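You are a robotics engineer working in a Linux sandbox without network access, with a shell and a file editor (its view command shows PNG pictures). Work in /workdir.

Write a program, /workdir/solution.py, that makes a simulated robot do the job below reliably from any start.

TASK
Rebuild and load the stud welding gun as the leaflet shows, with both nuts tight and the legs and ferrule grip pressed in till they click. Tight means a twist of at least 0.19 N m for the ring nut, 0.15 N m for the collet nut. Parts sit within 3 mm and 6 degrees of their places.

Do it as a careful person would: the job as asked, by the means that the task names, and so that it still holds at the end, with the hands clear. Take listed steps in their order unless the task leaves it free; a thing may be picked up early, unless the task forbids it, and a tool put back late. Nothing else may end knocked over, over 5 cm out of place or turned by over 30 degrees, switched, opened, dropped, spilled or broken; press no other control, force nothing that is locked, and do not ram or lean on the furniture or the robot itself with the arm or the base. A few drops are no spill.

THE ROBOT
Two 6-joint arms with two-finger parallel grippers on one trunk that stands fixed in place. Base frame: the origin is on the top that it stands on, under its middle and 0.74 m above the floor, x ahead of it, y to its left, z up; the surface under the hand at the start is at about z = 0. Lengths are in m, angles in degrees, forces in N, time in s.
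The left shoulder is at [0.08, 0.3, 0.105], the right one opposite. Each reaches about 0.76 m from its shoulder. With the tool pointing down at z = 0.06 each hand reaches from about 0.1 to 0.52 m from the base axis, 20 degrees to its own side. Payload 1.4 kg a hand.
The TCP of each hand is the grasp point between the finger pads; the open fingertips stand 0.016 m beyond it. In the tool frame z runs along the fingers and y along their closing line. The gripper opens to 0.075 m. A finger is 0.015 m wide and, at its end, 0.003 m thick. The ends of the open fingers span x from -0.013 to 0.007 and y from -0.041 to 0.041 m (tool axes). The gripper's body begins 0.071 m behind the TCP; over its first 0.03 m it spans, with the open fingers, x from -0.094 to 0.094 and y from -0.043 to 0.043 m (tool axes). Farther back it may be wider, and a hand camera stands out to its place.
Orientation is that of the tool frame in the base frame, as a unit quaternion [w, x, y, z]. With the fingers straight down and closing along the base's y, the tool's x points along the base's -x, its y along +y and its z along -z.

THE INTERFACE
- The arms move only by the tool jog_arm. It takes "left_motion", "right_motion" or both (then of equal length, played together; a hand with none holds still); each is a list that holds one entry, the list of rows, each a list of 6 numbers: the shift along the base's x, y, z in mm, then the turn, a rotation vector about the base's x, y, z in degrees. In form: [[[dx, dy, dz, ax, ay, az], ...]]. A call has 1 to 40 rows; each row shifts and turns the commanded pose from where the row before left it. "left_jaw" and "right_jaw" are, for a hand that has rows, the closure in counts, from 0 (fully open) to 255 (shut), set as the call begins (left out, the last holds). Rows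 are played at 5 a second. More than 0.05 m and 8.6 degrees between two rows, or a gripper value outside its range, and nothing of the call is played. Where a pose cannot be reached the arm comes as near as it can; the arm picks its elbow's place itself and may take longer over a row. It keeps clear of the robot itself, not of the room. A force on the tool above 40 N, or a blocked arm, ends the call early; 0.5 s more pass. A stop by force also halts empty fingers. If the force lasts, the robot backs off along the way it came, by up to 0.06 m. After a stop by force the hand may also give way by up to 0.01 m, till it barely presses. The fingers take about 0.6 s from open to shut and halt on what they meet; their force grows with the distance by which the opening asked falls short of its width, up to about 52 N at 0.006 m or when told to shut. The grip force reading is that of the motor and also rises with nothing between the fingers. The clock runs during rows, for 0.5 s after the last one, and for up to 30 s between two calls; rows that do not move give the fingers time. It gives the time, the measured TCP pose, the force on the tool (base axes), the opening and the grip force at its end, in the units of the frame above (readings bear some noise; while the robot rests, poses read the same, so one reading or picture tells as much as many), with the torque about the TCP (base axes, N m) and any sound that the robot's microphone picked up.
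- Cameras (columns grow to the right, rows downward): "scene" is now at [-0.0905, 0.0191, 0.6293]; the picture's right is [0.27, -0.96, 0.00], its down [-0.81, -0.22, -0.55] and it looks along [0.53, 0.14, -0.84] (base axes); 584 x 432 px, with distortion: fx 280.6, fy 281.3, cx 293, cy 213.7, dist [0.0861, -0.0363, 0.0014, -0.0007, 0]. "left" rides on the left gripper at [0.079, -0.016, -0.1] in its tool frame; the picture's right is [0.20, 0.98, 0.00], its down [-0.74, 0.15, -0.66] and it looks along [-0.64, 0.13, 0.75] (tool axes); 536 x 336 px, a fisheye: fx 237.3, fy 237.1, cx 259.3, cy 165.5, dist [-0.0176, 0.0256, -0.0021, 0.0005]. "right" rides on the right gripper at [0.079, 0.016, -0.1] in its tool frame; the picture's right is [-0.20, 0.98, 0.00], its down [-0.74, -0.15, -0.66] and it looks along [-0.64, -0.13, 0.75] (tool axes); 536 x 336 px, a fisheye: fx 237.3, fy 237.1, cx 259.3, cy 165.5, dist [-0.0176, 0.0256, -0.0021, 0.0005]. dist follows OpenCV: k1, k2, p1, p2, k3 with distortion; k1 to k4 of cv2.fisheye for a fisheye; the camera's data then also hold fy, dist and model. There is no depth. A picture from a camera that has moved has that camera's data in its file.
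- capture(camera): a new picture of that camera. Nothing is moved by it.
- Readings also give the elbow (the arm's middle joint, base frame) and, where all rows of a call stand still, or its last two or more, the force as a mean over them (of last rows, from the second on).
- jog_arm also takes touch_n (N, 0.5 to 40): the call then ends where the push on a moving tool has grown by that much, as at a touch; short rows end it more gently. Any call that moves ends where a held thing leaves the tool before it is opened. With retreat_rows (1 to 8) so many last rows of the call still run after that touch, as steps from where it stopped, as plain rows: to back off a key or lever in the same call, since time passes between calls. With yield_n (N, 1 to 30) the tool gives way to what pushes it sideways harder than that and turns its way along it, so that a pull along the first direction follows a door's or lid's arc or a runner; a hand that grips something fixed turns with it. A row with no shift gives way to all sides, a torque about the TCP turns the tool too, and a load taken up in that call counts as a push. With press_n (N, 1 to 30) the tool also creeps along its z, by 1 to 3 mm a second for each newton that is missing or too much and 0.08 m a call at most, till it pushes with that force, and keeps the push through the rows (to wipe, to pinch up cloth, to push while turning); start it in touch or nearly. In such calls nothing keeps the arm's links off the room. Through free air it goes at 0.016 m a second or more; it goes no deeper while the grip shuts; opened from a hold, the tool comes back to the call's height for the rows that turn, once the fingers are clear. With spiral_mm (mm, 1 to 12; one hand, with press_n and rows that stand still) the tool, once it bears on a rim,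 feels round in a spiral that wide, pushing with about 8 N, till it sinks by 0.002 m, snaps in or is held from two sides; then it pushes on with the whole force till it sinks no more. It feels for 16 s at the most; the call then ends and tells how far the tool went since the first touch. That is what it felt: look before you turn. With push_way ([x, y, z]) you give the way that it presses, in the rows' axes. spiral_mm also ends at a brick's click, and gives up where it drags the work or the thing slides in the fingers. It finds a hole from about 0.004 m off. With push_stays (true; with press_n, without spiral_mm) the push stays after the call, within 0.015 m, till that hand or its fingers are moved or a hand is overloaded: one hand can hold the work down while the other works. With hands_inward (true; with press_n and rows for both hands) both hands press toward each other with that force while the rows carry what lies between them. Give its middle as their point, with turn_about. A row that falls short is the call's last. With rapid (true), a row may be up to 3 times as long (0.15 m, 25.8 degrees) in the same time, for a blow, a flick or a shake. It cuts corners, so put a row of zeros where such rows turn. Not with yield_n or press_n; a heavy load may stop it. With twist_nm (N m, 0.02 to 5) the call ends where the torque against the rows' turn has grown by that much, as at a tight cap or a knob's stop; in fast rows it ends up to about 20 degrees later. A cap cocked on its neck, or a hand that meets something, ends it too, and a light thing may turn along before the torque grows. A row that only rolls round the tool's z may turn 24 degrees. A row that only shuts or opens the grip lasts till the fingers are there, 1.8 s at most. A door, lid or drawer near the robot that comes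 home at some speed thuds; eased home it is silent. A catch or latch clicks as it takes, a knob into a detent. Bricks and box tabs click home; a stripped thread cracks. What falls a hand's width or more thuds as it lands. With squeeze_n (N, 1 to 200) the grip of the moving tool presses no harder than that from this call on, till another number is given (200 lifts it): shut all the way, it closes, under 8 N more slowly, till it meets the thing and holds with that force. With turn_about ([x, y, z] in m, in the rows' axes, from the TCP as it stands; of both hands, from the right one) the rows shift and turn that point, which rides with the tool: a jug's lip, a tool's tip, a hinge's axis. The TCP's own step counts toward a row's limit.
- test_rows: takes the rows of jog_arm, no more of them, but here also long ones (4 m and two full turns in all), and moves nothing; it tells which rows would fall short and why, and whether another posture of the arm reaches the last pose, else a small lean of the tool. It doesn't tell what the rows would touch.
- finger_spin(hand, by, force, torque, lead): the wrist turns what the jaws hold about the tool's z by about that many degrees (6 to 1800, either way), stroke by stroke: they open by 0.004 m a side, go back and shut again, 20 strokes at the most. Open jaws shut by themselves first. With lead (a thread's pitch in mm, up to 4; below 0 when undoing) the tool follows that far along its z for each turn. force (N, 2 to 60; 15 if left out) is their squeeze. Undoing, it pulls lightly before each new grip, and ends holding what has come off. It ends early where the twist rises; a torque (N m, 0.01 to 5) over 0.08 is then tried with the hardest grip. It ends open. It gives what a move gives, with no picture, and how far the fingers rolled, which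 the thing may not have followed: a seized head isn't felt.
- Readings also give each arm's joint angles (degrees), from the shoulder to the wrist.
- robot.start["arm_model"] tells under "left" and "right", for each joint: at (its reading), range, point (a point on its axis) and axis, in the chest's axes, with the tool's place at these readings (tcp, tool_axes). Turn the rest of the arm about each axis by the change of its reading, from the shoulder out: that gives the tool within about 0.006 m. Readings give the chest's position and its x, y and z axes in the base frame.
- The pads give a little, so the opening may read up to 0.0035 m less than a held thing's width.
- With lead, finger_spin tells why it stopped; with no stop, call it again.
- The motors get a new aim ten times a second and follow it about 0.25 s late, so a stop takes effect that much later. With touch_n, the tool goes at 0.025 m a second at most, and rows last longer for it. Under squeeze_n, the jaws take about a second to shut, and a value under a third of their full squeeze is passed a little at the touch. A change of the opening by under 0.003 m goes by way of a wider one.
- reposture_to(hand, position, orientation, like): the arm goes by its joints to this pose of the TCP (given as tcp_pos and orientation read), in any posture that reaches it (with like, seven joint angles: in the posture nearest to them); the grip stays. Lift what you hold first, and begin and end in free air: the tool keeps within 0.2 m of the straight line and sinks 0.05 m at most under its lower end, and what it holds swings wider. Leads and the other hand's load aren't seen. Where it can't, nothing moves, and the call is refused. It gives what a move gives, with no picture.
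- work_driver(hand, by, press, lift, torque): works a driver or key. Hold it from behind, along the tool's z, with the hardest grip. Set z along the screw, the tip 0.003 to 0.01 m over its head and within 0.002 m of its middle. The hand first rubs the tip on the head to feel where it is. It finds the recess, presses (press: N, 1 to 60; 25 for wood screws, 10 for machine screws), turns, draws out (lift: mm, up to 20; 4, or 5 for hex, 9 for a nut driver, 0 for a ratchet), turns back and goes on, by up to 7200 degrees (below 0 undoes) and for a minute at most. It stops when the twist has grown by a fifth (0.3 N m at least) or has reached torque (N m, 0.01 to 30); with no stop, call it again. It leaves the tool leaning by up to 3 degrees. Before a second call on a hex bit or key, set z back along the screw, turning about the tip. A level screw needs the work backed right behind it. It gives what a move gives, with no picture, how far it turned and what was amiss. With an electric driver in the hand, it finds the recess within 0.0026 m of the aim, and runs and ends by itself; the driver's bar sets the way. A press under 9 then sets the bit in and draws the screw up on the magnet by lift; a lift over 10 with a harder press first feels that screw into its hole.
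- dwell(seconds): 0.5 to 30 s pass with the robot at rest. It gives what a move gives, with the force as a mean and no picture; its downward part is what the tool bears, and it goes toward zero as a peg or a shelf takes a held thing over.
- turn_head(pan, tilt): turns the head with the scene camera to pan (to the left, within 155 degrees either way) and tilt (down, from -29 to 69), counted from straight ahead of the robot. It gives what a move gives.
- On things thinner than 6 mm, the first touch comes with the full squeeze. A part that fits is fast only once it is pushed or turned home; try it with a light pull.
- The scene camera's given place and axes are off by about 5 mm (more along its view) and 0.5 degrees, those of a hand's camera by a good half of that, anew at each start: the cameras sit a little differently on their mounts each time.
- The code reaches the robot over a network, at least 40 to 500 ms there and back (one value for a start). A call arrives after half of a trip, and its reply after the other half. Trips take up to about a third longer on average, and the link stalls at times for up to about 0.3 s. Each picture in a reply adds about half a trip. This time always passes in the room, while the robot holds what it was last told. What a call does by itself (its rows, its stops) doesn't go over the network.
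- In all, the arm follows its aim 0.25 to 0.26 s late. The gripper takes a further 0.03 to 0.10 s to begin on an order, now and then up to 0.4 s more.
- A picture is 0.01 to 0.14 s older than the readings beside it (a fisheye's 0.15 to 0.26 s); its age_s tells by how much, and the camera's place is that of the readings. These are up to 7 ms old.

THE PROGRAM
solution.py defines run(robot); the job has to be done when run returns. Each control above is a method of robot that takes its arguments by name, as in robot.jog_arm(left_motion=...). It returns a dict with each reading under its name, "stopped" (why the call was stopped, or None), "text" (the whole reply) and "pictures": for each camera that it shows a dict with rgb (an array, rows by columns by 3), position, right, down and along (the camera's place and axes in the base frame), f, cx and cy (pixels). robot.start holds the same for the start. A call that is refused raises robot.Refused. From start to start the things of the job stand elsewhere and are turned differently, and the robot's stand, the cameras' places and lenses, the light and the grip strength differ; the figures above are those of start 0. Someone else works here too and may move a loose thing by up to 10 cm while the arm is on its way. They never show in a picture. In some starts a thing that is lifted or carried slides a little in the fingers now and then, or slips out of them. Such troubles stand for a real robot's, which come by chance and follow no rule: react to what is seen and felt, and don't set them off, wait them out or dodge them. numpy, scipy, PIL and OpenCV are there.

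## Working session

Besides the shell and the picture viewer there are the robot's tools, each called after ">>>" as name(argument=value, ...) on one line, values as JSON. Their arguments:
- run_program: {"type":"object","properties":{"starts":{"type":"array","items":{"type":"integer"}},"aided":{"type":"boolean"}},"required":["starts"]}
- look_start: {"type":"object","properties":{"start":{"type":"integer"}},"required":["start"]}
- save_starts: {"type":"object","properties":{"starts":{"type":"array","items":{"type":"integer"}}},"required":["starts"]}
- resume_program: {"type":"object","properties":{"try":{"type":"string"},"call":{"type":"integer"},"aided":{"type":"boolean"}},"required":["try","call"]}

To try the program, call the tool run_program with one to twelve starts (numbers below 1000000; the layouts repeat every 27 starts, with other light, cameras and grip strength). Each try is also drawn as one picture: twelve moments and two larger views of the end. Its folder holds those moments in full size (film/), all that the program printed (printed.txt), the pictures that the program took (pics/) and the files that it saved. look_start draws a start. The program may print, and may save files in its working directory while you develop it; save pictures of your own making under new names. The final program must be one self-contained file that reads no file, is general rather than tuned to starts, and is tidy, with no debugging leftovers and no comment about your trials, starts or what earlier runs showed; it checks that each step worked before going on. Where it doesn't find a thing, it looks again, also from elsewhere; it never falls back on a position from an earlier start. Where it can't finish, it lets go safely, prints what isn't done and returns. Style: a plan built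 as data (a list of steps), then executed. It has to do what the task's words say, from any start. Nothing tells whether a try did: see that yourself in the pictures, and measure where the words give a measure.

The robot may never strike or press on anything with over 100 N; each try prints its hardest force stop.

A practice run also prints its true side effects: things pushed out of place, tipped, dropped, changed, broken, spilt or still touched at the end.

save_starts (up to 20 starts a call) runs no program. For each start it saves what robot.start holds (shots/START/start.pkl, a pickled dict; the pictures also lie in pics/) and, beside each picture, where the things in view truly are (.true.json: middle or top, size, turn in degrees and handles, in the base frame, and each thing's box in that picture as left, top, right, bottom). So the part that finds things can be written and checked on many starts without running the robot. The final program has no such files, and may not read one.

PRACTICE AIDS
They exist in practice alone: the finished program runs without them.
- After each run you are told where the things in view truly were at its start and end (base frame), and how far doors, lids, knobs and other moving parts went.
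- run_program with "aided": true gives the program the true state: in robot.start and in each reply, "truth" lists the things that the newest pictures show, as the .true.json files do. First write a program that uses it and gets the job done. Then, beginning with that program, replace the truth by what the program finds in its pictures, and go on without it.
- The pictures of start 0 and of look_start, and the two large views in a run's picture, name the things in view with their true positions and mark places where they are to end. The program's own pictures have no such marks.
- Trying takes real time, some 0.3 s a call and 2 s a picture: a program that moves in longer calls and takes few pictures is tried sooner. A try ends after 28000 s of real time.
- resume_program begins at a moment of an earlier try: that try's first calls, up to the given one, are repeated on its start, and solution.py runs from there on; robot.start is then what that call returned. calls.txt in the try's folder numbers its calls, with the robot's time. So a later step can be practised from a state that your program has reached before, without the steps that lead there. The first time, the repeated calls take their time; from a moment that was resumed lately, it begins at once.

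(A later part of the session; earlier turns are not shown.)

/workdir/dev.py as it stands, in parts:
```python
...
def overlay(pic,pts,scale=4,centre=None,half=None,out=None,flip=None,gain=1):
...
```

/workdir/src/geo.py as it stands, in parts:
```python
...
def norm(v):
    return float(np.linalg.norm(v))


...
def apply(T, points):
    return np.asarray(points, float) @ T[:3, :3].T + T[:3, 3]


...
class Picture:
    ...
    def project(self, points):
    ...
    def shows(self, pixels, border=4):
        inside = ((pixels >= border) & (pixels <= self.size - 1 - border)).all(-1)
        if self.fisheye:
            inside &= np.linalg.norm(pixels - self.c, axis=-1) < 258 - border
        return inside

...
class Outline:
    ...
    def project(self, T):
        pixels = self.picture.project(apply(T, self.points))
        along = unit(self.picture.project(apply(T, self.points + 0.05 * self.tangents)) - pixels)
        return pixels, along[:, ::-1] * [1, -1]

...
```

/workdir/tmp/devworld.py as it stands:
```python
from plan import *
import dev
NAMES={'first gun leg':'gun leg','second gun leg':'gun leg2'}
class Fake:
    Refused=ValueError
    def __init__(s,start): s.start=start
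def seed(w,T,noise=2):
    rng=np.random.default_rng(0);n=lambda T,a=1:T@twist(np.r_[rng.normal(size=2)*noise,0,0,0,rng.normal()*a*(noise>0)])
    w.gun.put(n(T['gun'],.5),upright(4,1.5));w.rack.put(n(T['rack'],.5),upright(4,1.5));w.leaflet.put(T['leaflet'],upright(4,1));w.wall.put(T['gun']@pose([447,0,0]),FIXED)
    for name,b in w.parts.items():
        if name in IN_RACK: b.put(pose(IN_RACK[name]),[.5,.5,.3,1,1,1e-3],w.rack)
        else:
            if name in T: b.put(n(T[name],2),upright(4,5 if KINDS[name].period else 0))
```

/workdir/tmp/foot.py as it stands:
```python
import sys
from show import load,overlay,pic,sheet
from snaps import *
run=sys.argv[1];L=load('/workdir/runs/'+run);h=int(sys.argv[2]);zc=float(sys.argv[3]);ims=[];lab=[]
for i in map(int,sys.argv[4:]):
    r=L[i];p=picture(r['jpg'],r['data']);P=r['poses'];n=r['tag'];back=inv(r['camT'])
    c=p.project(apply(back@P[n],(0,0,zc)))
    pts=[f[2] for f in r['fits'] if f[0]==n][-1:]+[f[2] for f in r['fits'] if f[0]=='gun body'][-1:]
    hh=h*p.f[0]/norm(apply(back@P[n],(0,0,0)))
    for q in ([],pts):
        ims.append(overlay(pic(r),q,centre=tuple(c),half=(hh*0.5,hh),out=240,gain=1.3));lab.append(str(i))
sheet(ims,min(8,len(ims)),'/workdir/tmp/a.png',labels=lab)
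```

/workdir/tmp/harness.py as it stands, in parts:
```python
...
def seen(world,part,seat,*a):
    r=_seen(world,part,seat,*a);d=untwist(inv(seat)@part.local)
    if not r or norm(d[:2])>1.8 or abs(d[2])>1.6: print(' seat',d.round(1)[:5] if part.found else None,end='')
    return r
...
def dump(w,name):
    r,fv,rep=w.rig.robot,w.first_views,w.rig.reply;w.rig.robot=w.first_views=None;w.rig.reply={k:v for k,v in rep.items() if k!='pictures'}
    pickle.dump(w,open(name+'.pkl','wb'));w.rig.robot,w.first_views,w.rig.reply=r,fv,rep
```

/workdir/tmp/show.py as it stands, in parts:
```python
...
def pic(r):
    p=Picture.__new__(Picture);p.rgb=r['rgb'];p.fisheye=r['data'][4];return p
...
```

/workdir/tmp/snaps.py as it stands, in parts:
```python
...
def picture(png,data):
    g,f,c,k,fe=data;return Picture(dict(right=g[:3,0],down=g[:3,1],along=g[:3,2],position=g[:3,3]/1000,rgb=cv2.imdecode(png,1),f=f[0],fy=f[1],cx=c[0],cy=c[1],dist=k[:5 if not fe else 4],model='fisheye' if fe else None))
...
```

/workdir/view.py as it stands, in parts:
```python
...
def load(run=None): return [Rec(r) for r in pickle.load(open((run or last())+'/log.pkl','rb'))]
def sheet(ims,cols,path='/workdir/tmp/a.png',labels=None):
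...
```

```bash
cd /workdir && cat src/search.py src/plan.py
```

```text
from fixtures import *

# ---------------------------------------------------------------- finding the loose parts

LIKELY = 0.72


def on_table(view, pixels, height=0.0):
    """The points at this height over the table that the pixels show, and how many mm a pixel spans there."""
    camera = view.camera.pose
    rays = view.picture.ray(pixels) @ camera[:3, :3].T
    far = (camera[2, 3] - height) / np.maximum(-rays[..., 2:], 1e-3)
    return camera[:3, 3] + far * rays, far[..., 0] / view.picture.f[0]


def patches(view, tint, free):
    """The patches of a tint (their pixels) that have bare table around them and belong to no known thing."""
    picture = view.picture
    mask = np.uint8((picture.evidence(tint) > 0.5) & (free > 0.5))
    _, labels, stats, centres = cv2.connectedComponentsWithStats(cv2.dilate(mask, np.ones((3, 3))))
    points, scales = on_table(view, centres)
    near = (np.hypot(points[:, 0] - 60, np.abs(points[:, 1]) - 300) < 680) & (points[:, 0] > -80)
    near &= view.world.wall.distance(points) > 15
    inner, found = cv2.erode(free, np.ones((5, 5))), []
    for label in np.flatnonzero(near & picture.shows(centres) & (scales < 4.3) & (stats[:, 4] > 15))[:80]:
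        own = np.uint8(labels == label)
        ring = (cv2.dilate(own, np.ones((9, 9))) - cv2.dilate(own, np.ones((5, 5)))) * free
        bare = (ring * picture.evidence(BENCH)).sum() / (ring.sum() + 1)
        if label and bare > 0.5 and (own * mask * inner).sum() > max(3, 0.35 * (own * mask).sum()):
            found.append(np.argwhere(own * mask)[:, ::-1])
    return found


def covered_share(view, part, fit, patch):
    """How much of the patch the fitted part accounts for."""
    shifts = np.array([(0, 0), (1.5, 0), (-1.5, 0), (0, 1.5), (0, -1.5)])
    rays = view.picture.ray(patch[::1 + len(patch) // 200, None] + shifts).reshape(-1, 3)
    return hidden(3000 * rays, [(part.shape, fit.pose)]).reshape(-1, 5).any(1).mean()


def likeness(part, fit):
    """How well a fit on the table compares with the usual look of the part, which counts 1."""
    return (fit.trust + fit.contrast) / part.kind.clarity


def guesses(view, part, patch):
    """Poses of the part that might explain a patch, each with its doubt."""
    kind, radius = part.kind, part.radius
    middle, scale = on_table(view, patch.mean(0), kind.width / 2)
    if not 0.25 * radius < (np.ptp(patch, axis=0) + 1).max() * scale < 3 * radius + 6 * scale:
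        return
    off, lifted = 3 + 1.5 * scale + radius / 12, part.fallen * np.array([0, 0, 3, 4, 4, 0])
    for share in [0.5] if kind.tint is not SILVER or kind.height < kind.width else [0.15, 0.5, 0.9]:
        foot = on_table(view, patch.mean(0), share * kind.height)[0] * [1, 1, 0]
        for yaw in np.arange(0, kind.period or 1, 45):
            yield pose(foot, rot_z(yaw)), spread(upright(off, 15 * bool(kind.period)) + lifted)
    if part.fallen and kind.period != 180:
        slender = kind.height > 3 * kind.width
        along = np.linalg.svd(on_table(view, patch, kind.width / 2)[0] - middle, full_matrices=False)[2][0]
        doubt = [2 + radius / 15, 1 + 1.5 * scale + 2 * (not slender), off + radius / 6, 5 if slender else 15, 9, 0]
        for yaw in bearing(along) + np.arange(0, 360, 180 if slender else 45):
            yield pose(middle, rot_z(yaw) @ rot_y(90)) @ pose(-part.middle), spread(doubt, pose(part.middle))


def sightings(view, part, patch):
    """The fits of the part to this patch, and what each is worth."""
    camera, scale = view.camera.pose, on_table(view, patch.mean(0))[1]
    for T, doubt in guesses(view, part, patch):
        covers = view.in_front(apply(T, part.middle), part.radius + 20, part)
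        fit = view.fit(part.shape, inv(camera) @ T, doubt, covers, part.kind.tint)
        if fit is not None:
            worth = likeness(part, fit) * covered_share(view, part, fit, patch) * min(1, 0.3 + fit.outline.share)
            T = camera @ fit.pose
            missed = sum(norm(place - T[:3, 3]) < 15 for place in part.missed)
            lift = apply(T, part.feet(T))[:, 2].min()
            yield worth - 0.15 * missed * (scale > 1.3) - max(-lift - 2, (lift - 3) / 3, 0) / 30, part, fit, patch


def spot(view, parts, free):
    """Looks in a view for these parts; each patch goes to the part that explains it best.

    Returns the places of the sightings that are too weak to go by."""
    found = [sighting for tint in {part.kind.tint for part in parts} for patch in patches(view, tint, free)
             for part in parts if part.kind.tint is tint for sighting in sightings(view, part, patch)]
    taken, hints = [], {}
    for worth, part, fit, patch in sorted(found, key=lambda sighting: -sighting[0]):
        if worth < 0.45 or part.found or any(covered_share(view, *other, patch) > 0.3 for other in taken):
            continue
        if worth < LIKELY:
            hints.setdefault(part, apply(view.camera.pose @ fit.pose, part.middle))
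            continue
        taken.append((part, fit))
        part.put(view.camera.pose @ fit.pose, FIXED)
        part.unsettle(20, 10)
        if part.fallen:
            part.loosen([0, 0, 3 + part.radius / 8, 9, 9, 0], pose(part.middle, part.pose[:3, :3].T))
        view.world.belief.fuse(view.camera, part, *fit.outline.equations(fit.pose, 0.8)[:2])
    return list(hints.values())


def reconsider(view, part, fit):
    """Turns a lying part end for end, or a square one about its axis, where that fits better than fit."""
    if part.lying:
        changes, doubt = [turned(np.eye(4), (180, 0, 0), part.middle)], [0, 0.5, 3, 0, 0, 0]
    else:
        changes, doubt = [pose(R=rot_z(turn)) for turn in (30, -30) if part.kind.period == 90], upright(0.5, 10)
    options = [(view.find(part, spread(doubt), change), change) for change in changes]
    options = [option for option in options if option[0]]
    other, change = max(options, key=lambda option: option[0].merit, default=(fit, None))
    if other.merit < fit.merit + 0.03:
        return fit
    part.reframe(change)
    part.loosen(doubt)
    return other


def outdone(view, part, fit):
    """Tells whether a part fits much better in another posture."""
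    rivals = [(worth, other) for patch in patches(view, part.kind.tint, view.uncovered(part))
              if covered_share(view, part, fit, patch) > 0.2 for worth, _, other, _ in sightings(view, part, patch)]
    return any(worth > max(likeness(part, fit) + 0.12, LIKELY)
               and norm(apply(other.pose, part.middle) - apply(fit.pose, part.middle)) < 50 for worth, other in rivals)


def recheck(view, part):
    """Measures a loose part again, or gives it up where the view shows plainly that it is not there."""
    fit = view.find(part)
    if fit is None or fit.outline.share < 0.6 or norm(fit.pose[:3, 3]) / view.picture.f[0] > 2.2:
        return
    if part.fallen and outdone(view, part, fit):
        part.lose()
    elif fit.trust + max(fit.contrast, 0) > part.kind.faintest:
        fit = reconsider(view, part, fit)
        view.world.belief.fuse(view.camera, part, fit.weights, fit.values)
    elif fit.outline.share > 0.85:
        part.dismiss()


def take_stock(view):
    """Brings the loose parts up to date with a view, and learns where the missing ones can hardly be."""
    world = view.world
    for part in world.parts.values():
        if part.loose:
            recheck(view, part)
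    missing = [part for part in world.parts.values() if not part.found]
    if missing:
        free = view.uncovered()
        hints = spot(view, missing, free)
        pixels, shown = view.shows(WORK_AREA + 8 * UP)
        shown &= view.picture.sample(pixels[:, None], cv2.erode(free, np.ones((9, 9))))[:, 0] > 0.5
        world.chance *= 1 - shown * np.interp(on_table(view, pixels)[1], (1.5, 3, 4.3), (0.9, 0.75, 0))
        for hint in hints:
            world.chance += 20 * world.chance.mean() * around(hint, 30)


def around(point, reach):
    """Weights for the work area that fall off with the distance from a point."""
    return np.exp(-((WORK_AREA - point)[:, :2] ** 2).sum(1) / reach ** 2)


def look_at(world, target, arms, eyes):
    """Has one of the arms look at a point, from a place away from the earlier eyes."""
    options = []
    for arm in arms:
        with suppress(Trouble):
            tools, costs = viewpoints(world, arm, target, (-5, 10, 25, 40), (210, 260, 330, 420))
            for eye in eyes:
                costs += 25 * np.exp(-2 * ((unit(tools[:, :3, 3] - target) - unit(eye - target)) ** 2).sum(1))
            options.append((arm, tools, costs + np.linalg.norm(tools[:, :3, 3] - target, axis=1) / 40))
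    if not options:
        raise Trouble("no hand can look there")
    arm, tools, costs = min(options, key=lambda option: option[2].min())
    travel_to_best(world, arm, tools, costs, True)
    eyes.append(arm.pose[:3, 3])
    return world.look(arm.side)


def calibrate(world, arm):
    """Learns where the hand truly is from two views of the gun."""
    eyes = []
    for _ in range(2):
        take_stock(look_at(world, apply(world.gun.pose, 60 * UP), [arm], eyes))


def expect(world, centre, reach):
    """Takes the missing parts to be most likely within reach of the centre."""
    gaps = np.min([body.distance(WORK_AREA + 8 * UP) for body in world.fixtures], 0)
    world.chance = (gaps > 6) * (0.02 + around(centre, reach))


def search(world, parts, looks):
    """Looks with the hands, and now and then with the head, where the missing parts are likeliest to be."""
    spots, eyes = WORK_AREA[::5], []
    nearness = np.array([around(point, 60) for point in spots])
    for look in range(looks):
        if all(part.found for part in parts):
            return
        with suppress(Trouble):
            if look % 5 == 0:
                take_stock(world.look("scene"))
            else:
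                best = (nearness @ world.chance).argmax()
                world.chance *= 1 - 0.5 * nearness[best]
                take_stock(look_at(world, spots[best] + 8 * UP, world.arms.values(), eyes))


def revisit(world, part, holder, places):
    """Looks for a part at places in the gun or the rack."""
    eyes, merits = [], np.zeros(len(places))
    for look in range(3):
        view = look_at(world, apply(holder.pose @ places[0], part.middle), world.arms.values(), eyes)
        for i, T in enumerate(places):
            part.put(T, [1, 1, 2.5, 1.5, 1.5, 2], holder)
            fit = view.find(part)
            merits[i] += 0 if fit is None else fit.merit / 3
        part.lose()
    if merits.max() > 0.45:
        part.put(places[merits.argmax()], [1, 1, 2.5, 1.5, 1.5, 2], holder)
        view.measure(part)


def locate(world, part, haunts):
    """Finds a lost part on the table, or else at one of its haunts nearby; a fallen one is viewed from all sides."""
    last, eyes = part.position, []
    expect(world, last, 170)
    search(world, [part], 10)
    while part.fallen and part.found and len(eyes) < 3:
        take_stock(look_at(world, apply(part.pose, part.middle), world.arms.values(), eyes))
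    if part.fallen and part.found:
        part.ground()
    for holder, places in haunts:
        if not part.found and norm(((holder.pose @ places[0])[:3, 3] - last)[:2]) < 30:
            revisit(world, part, holder, places)
    if not part.found:
        part.put(pose(last), FIXED)
        part.found, part.fallen = False, True
        raise Trouble(f"the {part.name} is nowhere to be seen")


class Survey:
    """Finds the fixtures, the hands' true places and the loose parts."""

    def __str__(self):
        return "looking the bench over"

    def do(self, world):
        for arm in world.arms.values():
            if world.setbacks:
                park(world, arm, 50 * (world.setbacks % 2))
            else:
                arm.must_follow(paced(arm.side, [arm.joints, np.array([arm.joints[0], *TUCKED])]))
        for pan in 15, 40, -15, -40:
            world.rig.call("turn_head", pan=pan, tilt=58 - 3 * world.setbacks)
            view = world.look("scene")
            if find_fixtures(world, view):
                break
        else:
            raise Trouble("the gun, the rack or the leaflet is not in sight")
        expect(world, world.gun.position, 400)
        take_stock(view)
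        world.rig.call("turn_head", pan=0, tilt=60)
        for arm in world.arms.values():
            calibrate(world, arm)
            park(world, arm)
        search(world, world.parts.values(), 10)
from screwing import *

LEGS = ("first gun leg", "second gun leg")
PLAN = [
    Survey(),
    Fitting("plunge spring", 90, [into(125)], drop=24),
    Fitting("gun piston", 112, [into(125)]),
    Fitting("ring nut", 119.7, [over(170, "gun piston"), over(159, "gun piston"), over(125)]),
    Tightening("ring nut", 115, 1.6, 0.19),
    Fitting("dust bellows", 131, [over(170, "gun piston"), over(159, "gun piston")]),
    Fitting("stud collet", 154, [into(170, "gun piston")]),
    Fitting("collet nut", 161.3, [over(192, "stud collet"), over(179, "stud collet"), over(170, "stud collet")]),
    Tightening("collet nut", 158, 1.1, 0.15),
    Fitting("long weld stud", 173, [into(192, "stud collet")]),
    Fitting("first gun leg", 90, [into(114)], y=LEG_SPAN, click=True),
    Fitting("second gun leg", 90, [into(114)], y=-LEG_SPAN, click=True),
    Fitting("foot plate", 194.5, [over(223, *LEGS), over(208, *LEGS)], yaw=90),
    Fitting("ferrule grip", 194.5, [over(223, "long weld stud"), over(213, "foot plate"), into(205, "foot plate")],
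            click=True),
    Fitting("ceramic ferrule", 206, [over(223, "long weld stud"), into(214.5, "ferrule grip")], drop=2),
]
ATTEMPTS = 10


def regroup(world):
    """After a trouble: finds out what the hands still hold, and makes room for a new attempt."""
    for arm in world.arms.values():
        arm.relax()
        if arm.load is not None and not spans(arm, arm.load):
            arm.load.lose()
            arm.load.fallen, arm.load = True, None
    if world.setbacks > 1 and world.gun.found:
        for arm in world.arms.values():
            with suppress(Trouble):
                if arm.load is None and world.setbacks % 3 == 0:
                    arm.wrist.forget(0.4)
                    calibrate(world, arm)
                park(world, arm)


def carry_out(world, step):
    """Does one step of the plan, trying again after a trouble; tells whether it is done."""
    for world.setbacks in range(ATTEMPTS):
        try:
            if world.setbacks:
                regroup(world)
            step.do(world)
            return True
        except (Trouble, ValueError) as trouble:
            print(f"While {step}: {trouble}.")
    return False


def stand_down(world):
    """Puts down what a hand still holds, and takes both hands clear."""
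    for arm in world.arms.values():
        with suppress(Trouble):
            if arm.load is not None:
                set_down(world, arm, free_spots(world, arm.load))
    for arm in world.arms.values():
        with suppress(Trouble):
            park(world, arm)


def run(robot):
    world = World(robot)
    left = list(PLAN)
    while left and carry_out(world, left[0]):
        left.pop(0)
    stand_down(world)
    print("Not done: " + ", ".join(map(str, left)) + "." if left else "The gun is rebuilt and loaded.")
```

```bash
cd /workdir && sed -n 1,60p tmp/show.py | head -70; ./py tmp/foot.py 049_start343 30 8 80 81 82 83 84 85 86 87 88 89 90 105 106 107 108 109
```

```text
import sys
from dev import *
def pic(r):
    p=Picture.__new__(Picture);p.rgb=r['rgb'];p.fisheye=r['data'][4];return p
def full(r):
    g,f,c,k,fe=r['data'];return Picture(dict(right=g[:3,0],down=g[:3,1],along=g[:3,2],position=g[:3,3]/1000,rgb=r['rgb'],f=f[0],fy=f[1],cx=c[0],cy=c[1],dist=k[:5 if not fe else 4],model='fisheye' if fe else None))
def show(L,idx,cols=3,half=(100,75),out=600,dots=True,centre=None,path='/workdir/tmp/a.png'):
    ims=[]
    for i in idx:
        r=L[i];pts=[f[2] for f in r['fits'] if f[0]!='fingers'] if dots else []
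        if r['cam']=='scene': im=overlay(pic(r),pts,centre=(292,216),half=(292,292*half[1]/half[0]),out=out,gain=1.3)
        else: im=overlay(pic(r),pts,centre=centre or (268,135),half=half,out=out,gain=1.3)
        ims.append(im)
    sheet(ims,cols,path,labels=['%d %s %s'%(i,L[i]['cam'],L[i]['tag']) for i in idx])
def table(L,idx=None):
    for i in idx or range(len(L)):
        r=L[i];print(i,r['cam'],r['tag'],r['call'],' '.join('%s:%.2f%s'%(f[0].split()[-1][:6],f[1],np.round(f[3],1).tolist() if f[0]!='fingers' and '-v' in sys.argv else '') for f in r['fits']))
if __name__=='__main__':
    a=[x for x in sys.argv[1:] if x[0]!='-'];run=glob.glob('/workdir/runs/%s*'%a[0])[0] if a and a[0]!='last' else None;L=load(run)
    idx=[j for x in a[1:] for j in (range(int(x.split(':')[0]),min(len(L),int(x.split(':')[1]))) if ':' in x else [int(x)])]
    if '-t' in sys.argv or not idx: table(L,idx)
    if idx: show(L,idx,dots='-n' not in sys.argv,**(dict(half=(260,165),out=620,centre=(260,166)) if '-w' in sys.argv else {}))Traceback (most recent call last):
  File "/workdir/tmp/foot.py", line 7, in <module>
    c=p.project(apply(back@P[n],(0,0,zc)))
                           ~^^^
KeyError: 'collet nut'
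```

View /workdir/tmp/a.png

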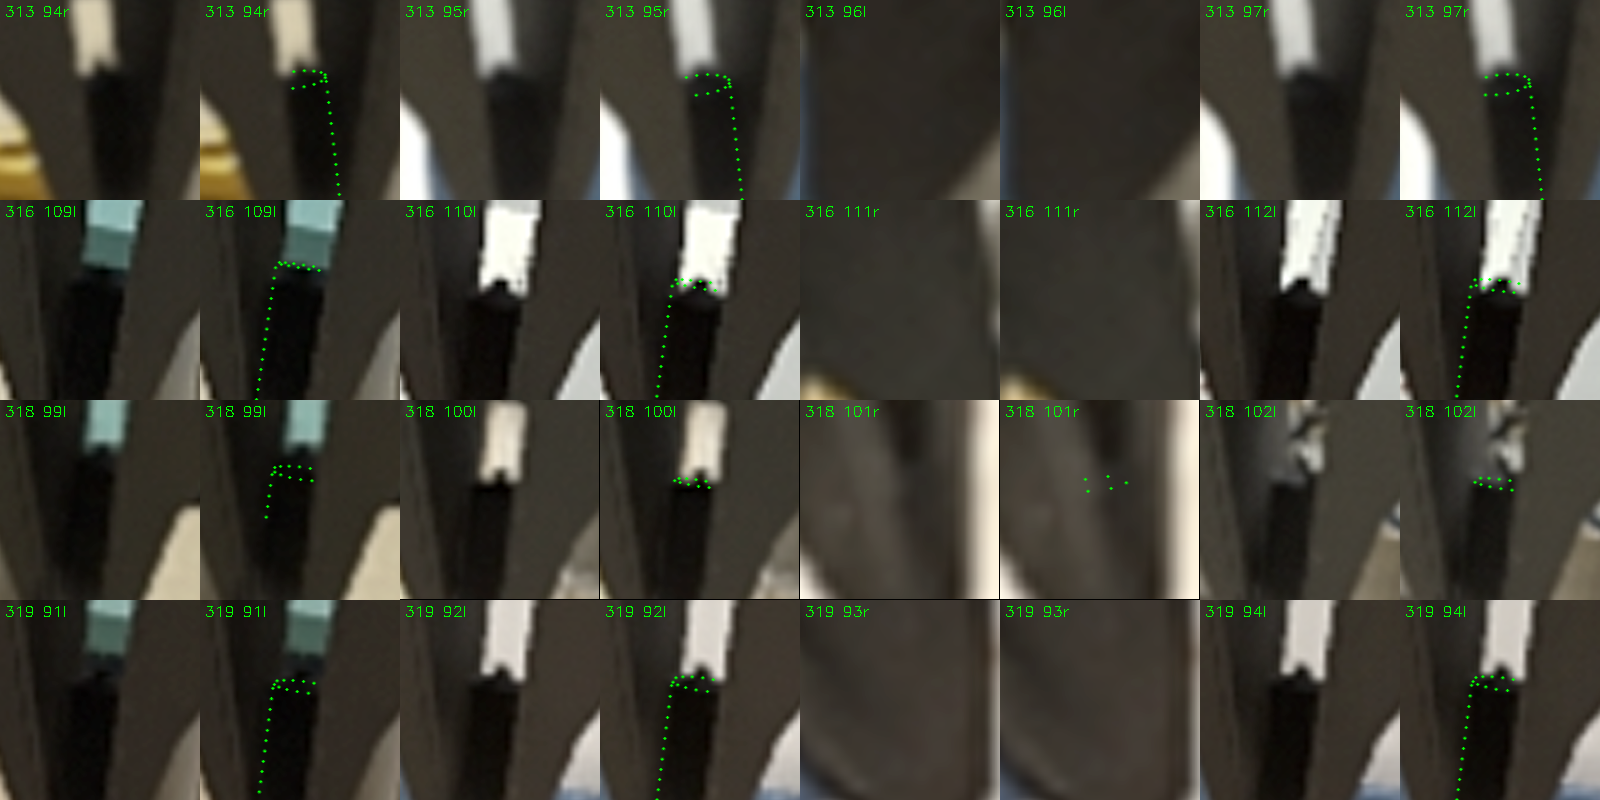

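```bash
cd /workdir && cat tmp/harness.py | cut -c1-260
```

```text
import sys,pickle,traceback,time,os
sys.path[:0]=['/workdir','/workdir/src','/workdir/tmp']
from devworld import *
import sight
np.set_printoptions(precision=2,suppress=True,linewidth=170)
LOG=[];STATE=dict(calls=0,tag='',truth=None,t=0)
class Spy:
    def __init__(s,robot): s._r=robot;s.Refused=robot.Refused;s.start=robot.start;STATE['truth']=robot.start.get('truth')
    def __getattr__(s,k):
        def f(**kw):
            STATE['calls']+=1;r=getattr(s._r,k)(**kw)
            if r.get('truth'): STATE['truth']=r['truth']
            STATE['t']=r.get('time_s',STATE['t'])
            extra={k:v for k,v in r.items() if not any(x in k for x in ('tcp_pos','orientation','_force','mean force','torque','_width','joint angles','elbow','chest','head pan','time_s','text','pictures','truth','stopped','joints allow','stops so far','taken'
            st=(r.get('stopped') or '').replace('; the commanded pose is now the measured one','').replace(' (the readings are from after the stop)','')
            if (extra and list(extra.values()) not in (['snap'],['thud'])) or (st and 'torque grew' not in st): print(' [!',STATE['calls'],st,*[str(v)[-75:-20] or v for v in extra.values()],end=']')
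            return r
        return f
def hook(View):
    _init=View.__init__;_fit=View.fit;_find=View.find
    def init(s,world,name,picture):
        _init(s,world,name,picture)
        s.rec=dict(jpg=cv2.imencode('.png',picture.rgb,[cv2.IMWRITE_PNG_COMPRESSION,1])[1],data=(picture.given,picture.f,picture.c,picture.k,picture.fisheye),cam=name,tag=STATE['tag'],call=STATE['calls'],fits=[],t=STATE['t'],truth=STATE['truth'],
            joints={k:a.joints for k,a in world.arms.items()},width={k:a.width for k,a in world.arms.items()},view=s);LOG.append(s.rec)
        if len(LOG)>1: freeze(LOG[-2])
        if len(LOG)>8: LOG[-4].pop('view',None)
    def fit(s,shape,predicted,doubt,covers,tint=None):
        f=_fit(s,shape,predicted,doubt,covers,tint)
        if f is not None: s.rec['fits'].append((getattr(s,'who','fingers'),f.trust,f.outline.project(f.pose)[0].astype(np.float32),untwist(inv(predicted)@f.pose),f.pose))
        s.who='fingers';freeze(s.rec,True);return f
    def find(s,body,*a,**k): s.who=body.name;return _find(s,body,*a,**k)
    View.__init__,View.fit,View.find=init,fit,find
def freeze(rec,keep=False):
    v=rec.get('view')
    if v is None: return
    if keep or 'camT' not in rec:
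        rec['camT']=v.camera.pose;rec['mount']=v.camera.local;rec['poses']={b.name:b.pose for b in v.world.bodies if b.found};rec['wrists']={k:a.pose for k,a in v.world.arms.items()}
        rec['parents']={b.name:getattr(b.parent,'side',getattr(b.parent,'name',None)) for b in v.world.bodies if b.found}
hook(sight.View)
MOVES=[]
_follow=Arm.follow
def follow(s,path,push=0,free=True,**o):
    q0,a0,path=s.joints,s.aim,np.array(path);b,f=s.bias.copy(),s.friction.copy();r=_follow(s,path,push,free,**o)
    MOVES.append(dict(side=s.side,q0=q0,a0=a0,path=path,q1=s.joints,a1=s.aim,push=push,free=free,done=r,bias=b,friction=f,tag=STATE['tag'],call=STATE['calls'],width=s.width));return r
Arm.follow=follow
def layout(robot):
    T=truths(robot.start['truth']);L=pickle.load(open('/workdir/tmp/layouts.pkl','rb'))
    return min(L.values(),key=lambda l:sum(norm(l[k][:2,3]-T[k][:2,3]) for k in T if k in l and 'leg' not in k))
def seeded(robot):
    w=World(Spy(robot));seed(w,layout(robot))
    for v in w.first_views.values():
        for b in (w.gun,w.rack): v.measure(b)
    return w
def truths(things):
    T={}
    for t in things:
        n=t['name']
        if n in T: n+='2'
        T[n]=pose([t['centre'][0]*1000,t['centre'][1]*1000,t['foot_top_z'][0]*1000],rot_z(t['yaw']))
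    return T
def told(name):
    return [(t['centre'],t['foot_top_z'],t['tilt'],t['yaw']) for t in STATE['truth'] or [] if t['name'] in name]
def checkpoint(w,name,extra=None):
    r=w.rig.robot;w.rig.robot=None;fv=w.first_views;w.first_views=None;rep=w.rig.reply;w.rig.reply={k:v for k,v in rep.items() if k!='pictures'}
    pickle.dump((w,STATE['calls'],extra),open(f'cp_{name}.pkl','wb'));w.rig.robot=r;w.first_views=fv;print('== checkpoint',name,'call',STATE['calls'],'t',STATE['t'])
def restore(robot,path):
    w,STATE['calls'],extra=pickle.load(open(path,'rb'));w.rig.robot=Spy(robot);return w,extra
def guarded(f):
    def run(robot):
        t=time.time()
        try: f(robot)
        except Exception: print(traceback.format_exc()[-1200:])
        for r in LOG: freeze(r);r.pop('view',None)
        pickle.dump(MOVES,open('moves.pkl','wb'));pickle.dump(LOG,open('log.pkl','wb'));print('real %.0f s cpu %.0f s'%(time.time()-t,time.process_time()))
    return run
def tag(t): STATE['tag']=t
import fitting,screwing,handling
def trace(cls,name,fmt):
    f=getattr(cls,name)
    def g(s,*a,**k):
        r=f(s,*a,**k);print(fmt(s,r,*a),end='');return r
    setattr(cls,name,g)
trace(Insertion,'go_straight',lambda s,r:' %g:%.0f'%(s.gate.height,s.height) if s.height>s.gate.height-1 else '')
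trace(Insertion,'go_slanted',lambda s,r,*a:'/%.0f'%s.height)
trace(Insertion,'go_down',lambda s,r:' d=%.1f%s'%(s.height,'c' if s.world.rig.clicked else ''))
trace(Strokes,'wrench',lambda s,r:' %d%s %.2f'%(s.turned,'' if r else ' no',s.world.rig.reply[s.arm.side+'_ft_torque'][2]))
_seen=fitting.seen_seated
def seen(world,part,seat,*a):
    r=_seen(world,part,seat,*a);d=untwist(inv(seat)@part.local)
    if not r or norm(d[:2])>1.8 or abs(d[2])>1.6: print(' seat',d.round(1)[:5] if part.found else None,end='')
    return r
fitting.seen_seated=screwing.seen_seated=seen
_hold=handling.check_hold
def hold(view,part):
    T=part.local;_hold(view,part);d=untwist(inv(contact(part))@inv(T)@part.local@contact(part))
    if norm(d[:3])>4 or norm(d[3:5])>8: print(' SLID',d.round().astype(int),end='')
handling.check_hold=fitting.check_hold=hold
def brief(name):
    return ' '.join('(%d,%d z%d-%d t%d y%d)'%(c[0]*1000,c[1]*1000,z[0]*1000,z[1]*1000,t,y) for c,z,t,y in told([name.replace('first ','').replace('second ','')]))

def dump(w,name):
    r,fv,rep=w.rig.robot,w.first_views,w.rig.reply;w.rig.robot=w.first_views=None;w.rig.reply={k:v for k,v in rep.items() if k!='pictures'}
    pickle.dump(w,open(name+'.pkl','wb'));w.rig.robot,w.first_views,w.rig.reply=r,fv,rep
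```

```bash
cd /workdir && cat > tmp/tcrop.py <<'EOF'
# tcrop RUN name half_mm i.. : crops round the true place of a part
import sys
from show import load,overlay,pic,sheet
from snaps import *
run=sys.argv[1];L=load('/workdir/runs/'+run);n=sys.argv[2];h=float(sys.argv[3]);ims=[];lab=[]
idx=[j for x in sys.argv[4:] for j in (range(int(x.split(':')[0]),min(len(L),int(x.split(':')[1]))) if ':' in x else [int(x)])]
for i in idx:
    r=L[i];p=picture(r['jpg'],r['data']);back=inv(r['camT']);T=[t for t in r['truth'] if t['name'] in n]
    if not T: continue
    X=apply(back,np.array(T[0]['centre'])*1000);c=p.project(X)
    if X[2]<10 or not p.shows(c[None])[0]: continue
    hh=h*p.f[0]/norm(X)
    ims.append(overlay(pic(r),[],centre=tuple(c),half=(hh,hh),out=200,gain=1.3));lab.append('%d%s t%d %.1f'%(i,r['cam'][0],T[0]['tilt'],norm(X)/p.f[0]))
sheet(ims,min(8,len(ims)),'/workdir/tmp/a.png',labels=lab)
EOF
./py tmp/tcrop.py 049_start343 "collet nut" 24 76:94 104:112 150:156
```

```text
(no output)
```

View /workdir/tmp/a.png

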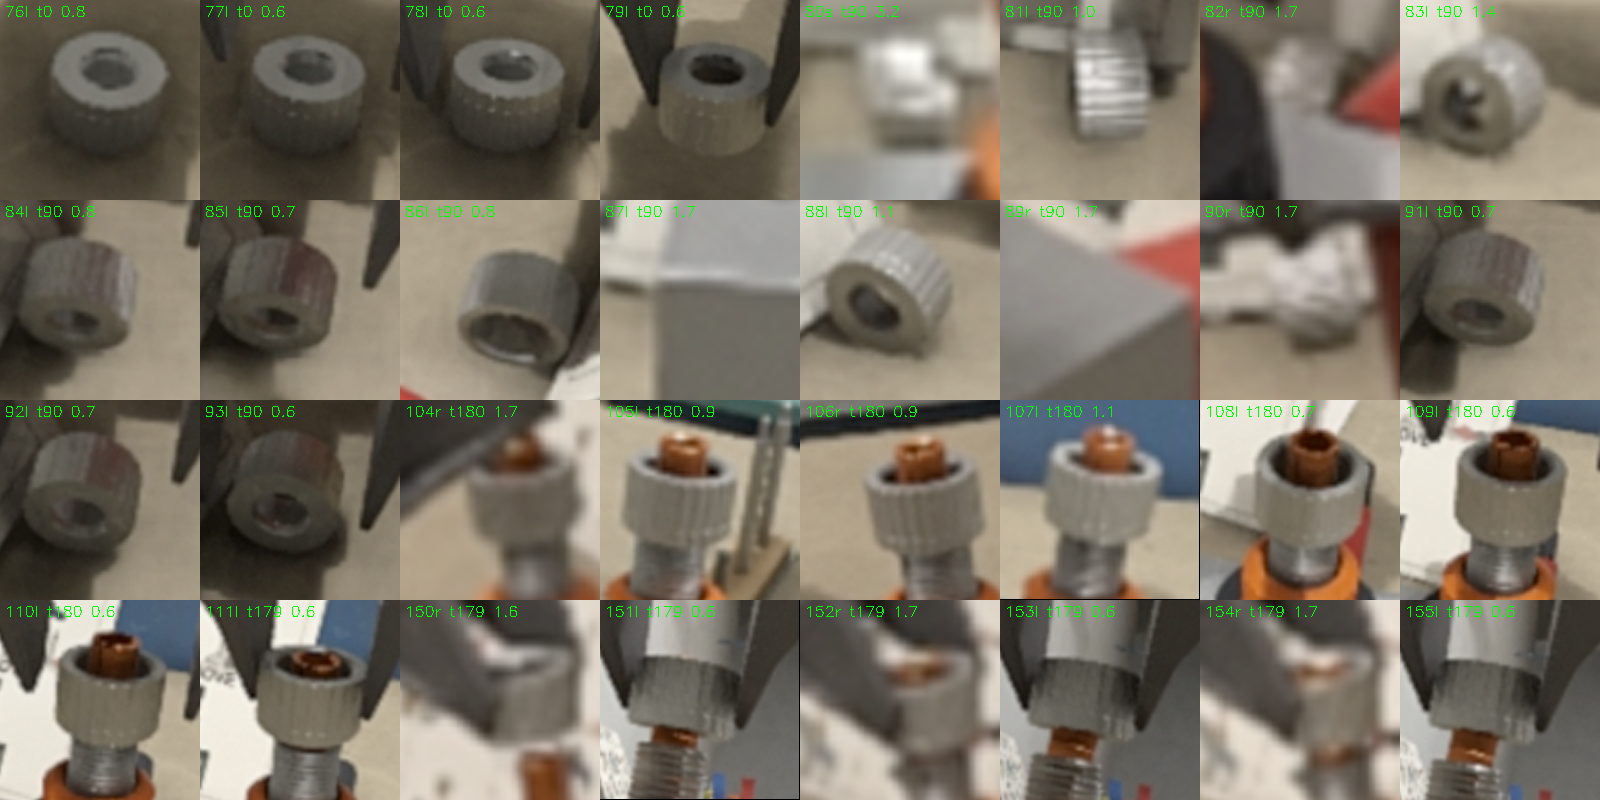

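```bash
cd /workdir && ls tmp/*.png | head -30; cat > tmp/fallen.py <<'EOF'
from snaps import *
import glob,os
out=[]
for d in sorted(glob.glob('/workdir/runs/0*/log.pkl')):
    try: L=pickle.load(open(d,'rb'))
    except Exception as e: continue
    run=d.split('/')[-2]
    for i,r in enumerate(L):
        if not r.get('truth') or 'camT' not in r or 'jpg' not in r: continue
        for t in r['truth']:
            if t.get('tilt',0)>45 and t['name']!='leaflet':
                X=apply(inv(r['camT']),np.array(t['centre'])*1000)
                if X[2]>10: out.append(dict(run=run,i=i,n=t['name'],t=t,r={k:r[k] for k in r if k not in('fits',)},X=X))
pickle.dump(out,open('/workdir/tmp/fallen.pkl','wb'))
import collections
C=collections.Counter((o['n'],o['run'],int(round(o['t']['tilt']/45)*45),o['t']['centre'][2]<.03) for o in out)
for k in sorted(C): print(k,C[k])
print(out[0]['t'])
EOF
time ./py tmp/fallen.py
```

```text
tmp/a.png
tmp/b.png
tmp/b1.png
tmp/b2.png
tmp/c.png
tmp/m0.png
tmp/m1.png
tmp/m2.png
tmp/m3.png
('ceramic ferrule', '037_start133', 90, True) 14
('collet nut', '043_start255', 90, False) 2
('collet nut', '043_start255', 90, True) 5
('collet nut', '043_start255', 180, False) 89
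('collet nut', '043_start255', 180, True) 11
('collet nut', '049_start343', 90, False) 2
('collet nut', '049_start343', 90, True) 18
('collet nut', '049_start343', 135, False) 17
('collet nut', '049_start343', 180, False) 97
('collet nut', '049_start343', 180, True) 5
('dust bellows', '037_start110', 180, False) 176
('dust bellows', '037_start110', 180, True) 12
('ferrule grip', '036_start139', 90, True) 3
('foot plate', '036_start145', 180, True) 6
('gun leg', '036_start135', 90, True) 40
('gun leg', '036_start135', 135, False) 1
('gun leg', '036_start137', 90, True) 26
('gun leg', '036_start139', 90, True) 41
('gun leg', '036_start141', 90, True) 12
('gun leg', '036_start143', 90, True) 33
('gun leg', '036_start145', 90, True) 37
('gun leg', '037_start110', 45, False) 2
('gun leg', '037_start110', 90, False) 1
('gun leg', '037_start110', 90, True) 43
('gun leg', '040_start205', 90, False) 1
('gun leg', '040_start205', 90, True) 15
('gun leg', '047_start323', 90, False) 3
('gun leg', '047_start323', 90, True) 15
('gun piston', '036_start139', 90, True) 36
('gun piston', '036_start141', 90, True) 26
('gun piston', '036_start143', 90, True) 42
('gun piston', '036_start145', 180, True) 33
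('gun piston', '037_start147', 90, True) 16
('gun piston', '037_start149', 90, True) 16
('gun piston', '037_start151', 90, True) 18
('gun piston', '047_start312', 90, True) 36
('long weld stud', '036_start135', 90, True) 30
('long weld stud', '036_start137', 90, True) 9
('long weld stud', '036_start137', 135, True) 22
('long weld stud', '036_start139', 90, True) 28
('long weld stud', '036_start145', 90, True) 26
('long weld stud', '047_start316', 90, False) 3
('long weld stud', '047_start316', 90, True) 34
('long weld stud', '047_start316', 180, False) 40
('plunge spring', '036_start137', 90, True) 23
('plunge spring', '036_start139', 90, True) 51
('plunge spring', '036_start143', 90, True) 49
('plunge spring', '036_start145', 90, True) 39
('stud collet', '036_start137', 90, True) 23
('stud collet', '036_start139', 90, True) 34
('stud collet', '036_start141', 90, True) 22
('stud collet', '036_start145', 90, True) 22
('stud collet', '037_start124', 90, True) 27
('stud collet', '041_start264', 90, True) 6
{'name': 'long weld stud', 'centre': [0.238, -0.059, 0.004], 'size': [0.008, 0.008, 0.05], 'yaw': 125.0, 'tilt': 90, 'foot_top_z': [-0.001, 0.009]}
real	0m6.252s
user	0m3.062s
sys	0m2.348s
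```

```bash
cd /workdir && cat > tmp/fshow.py <<'EOF'
import sys
from show import load,overlay,pic,sheet
from snaps import *
F=pickle.load(open('/workdir/tmp/fallen.pkl','rb'));ims=[];lab=[]
for n,h,k in [('stud collet',26,16),('long weld stud',32,8),('ceramic ferrule',16,4),('dust bellows',24,4),('ferrule grip',24,3),('foot plate',60,2),('gun piston',40,3)]:
    S=[o for o in F if o['n']==n and o['t']['centre'][2]<.035 and (n!='gun piston' or o['t']['tilt']>150)];S.sort(key=lambda o:norm(o['X']));c_=0;seen=collections.Counter() if 0 else {}
    for o in S:
        r=o['r'];p=picture(r['jpg'],r['data']);X=o['X'];c=p.project(X)
        if not p.shows(c[None])[0] or seen.get(o['run'],0)>=max(3,k//4) and n in('stud collet','long weld stud'): continue
        if norm(X)<(135 if n in('stud collet','long weld stud') else 100): continue
        seen[o['run']]=seen.get(o['run'],0)+1
        hh=h*p.f[0]/norm(X)
        ims.append(overlay(pic(dict(r,rgb=p.rgb)),[],centre=tuple(c),half=(hh,hh),out=200,gain=1.3));lab.append('%s %d t%d y%d'%(o['run'][-3:],o['i'],o['t']['tilt'],o['t']['yaw']));c_+=1
        if c_>=k: break
sheet(ims,8,'/workdir/tmp/a.png',labels=lab)
EOF
./py tmp/fshow.py
```

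```text
(no output)
```

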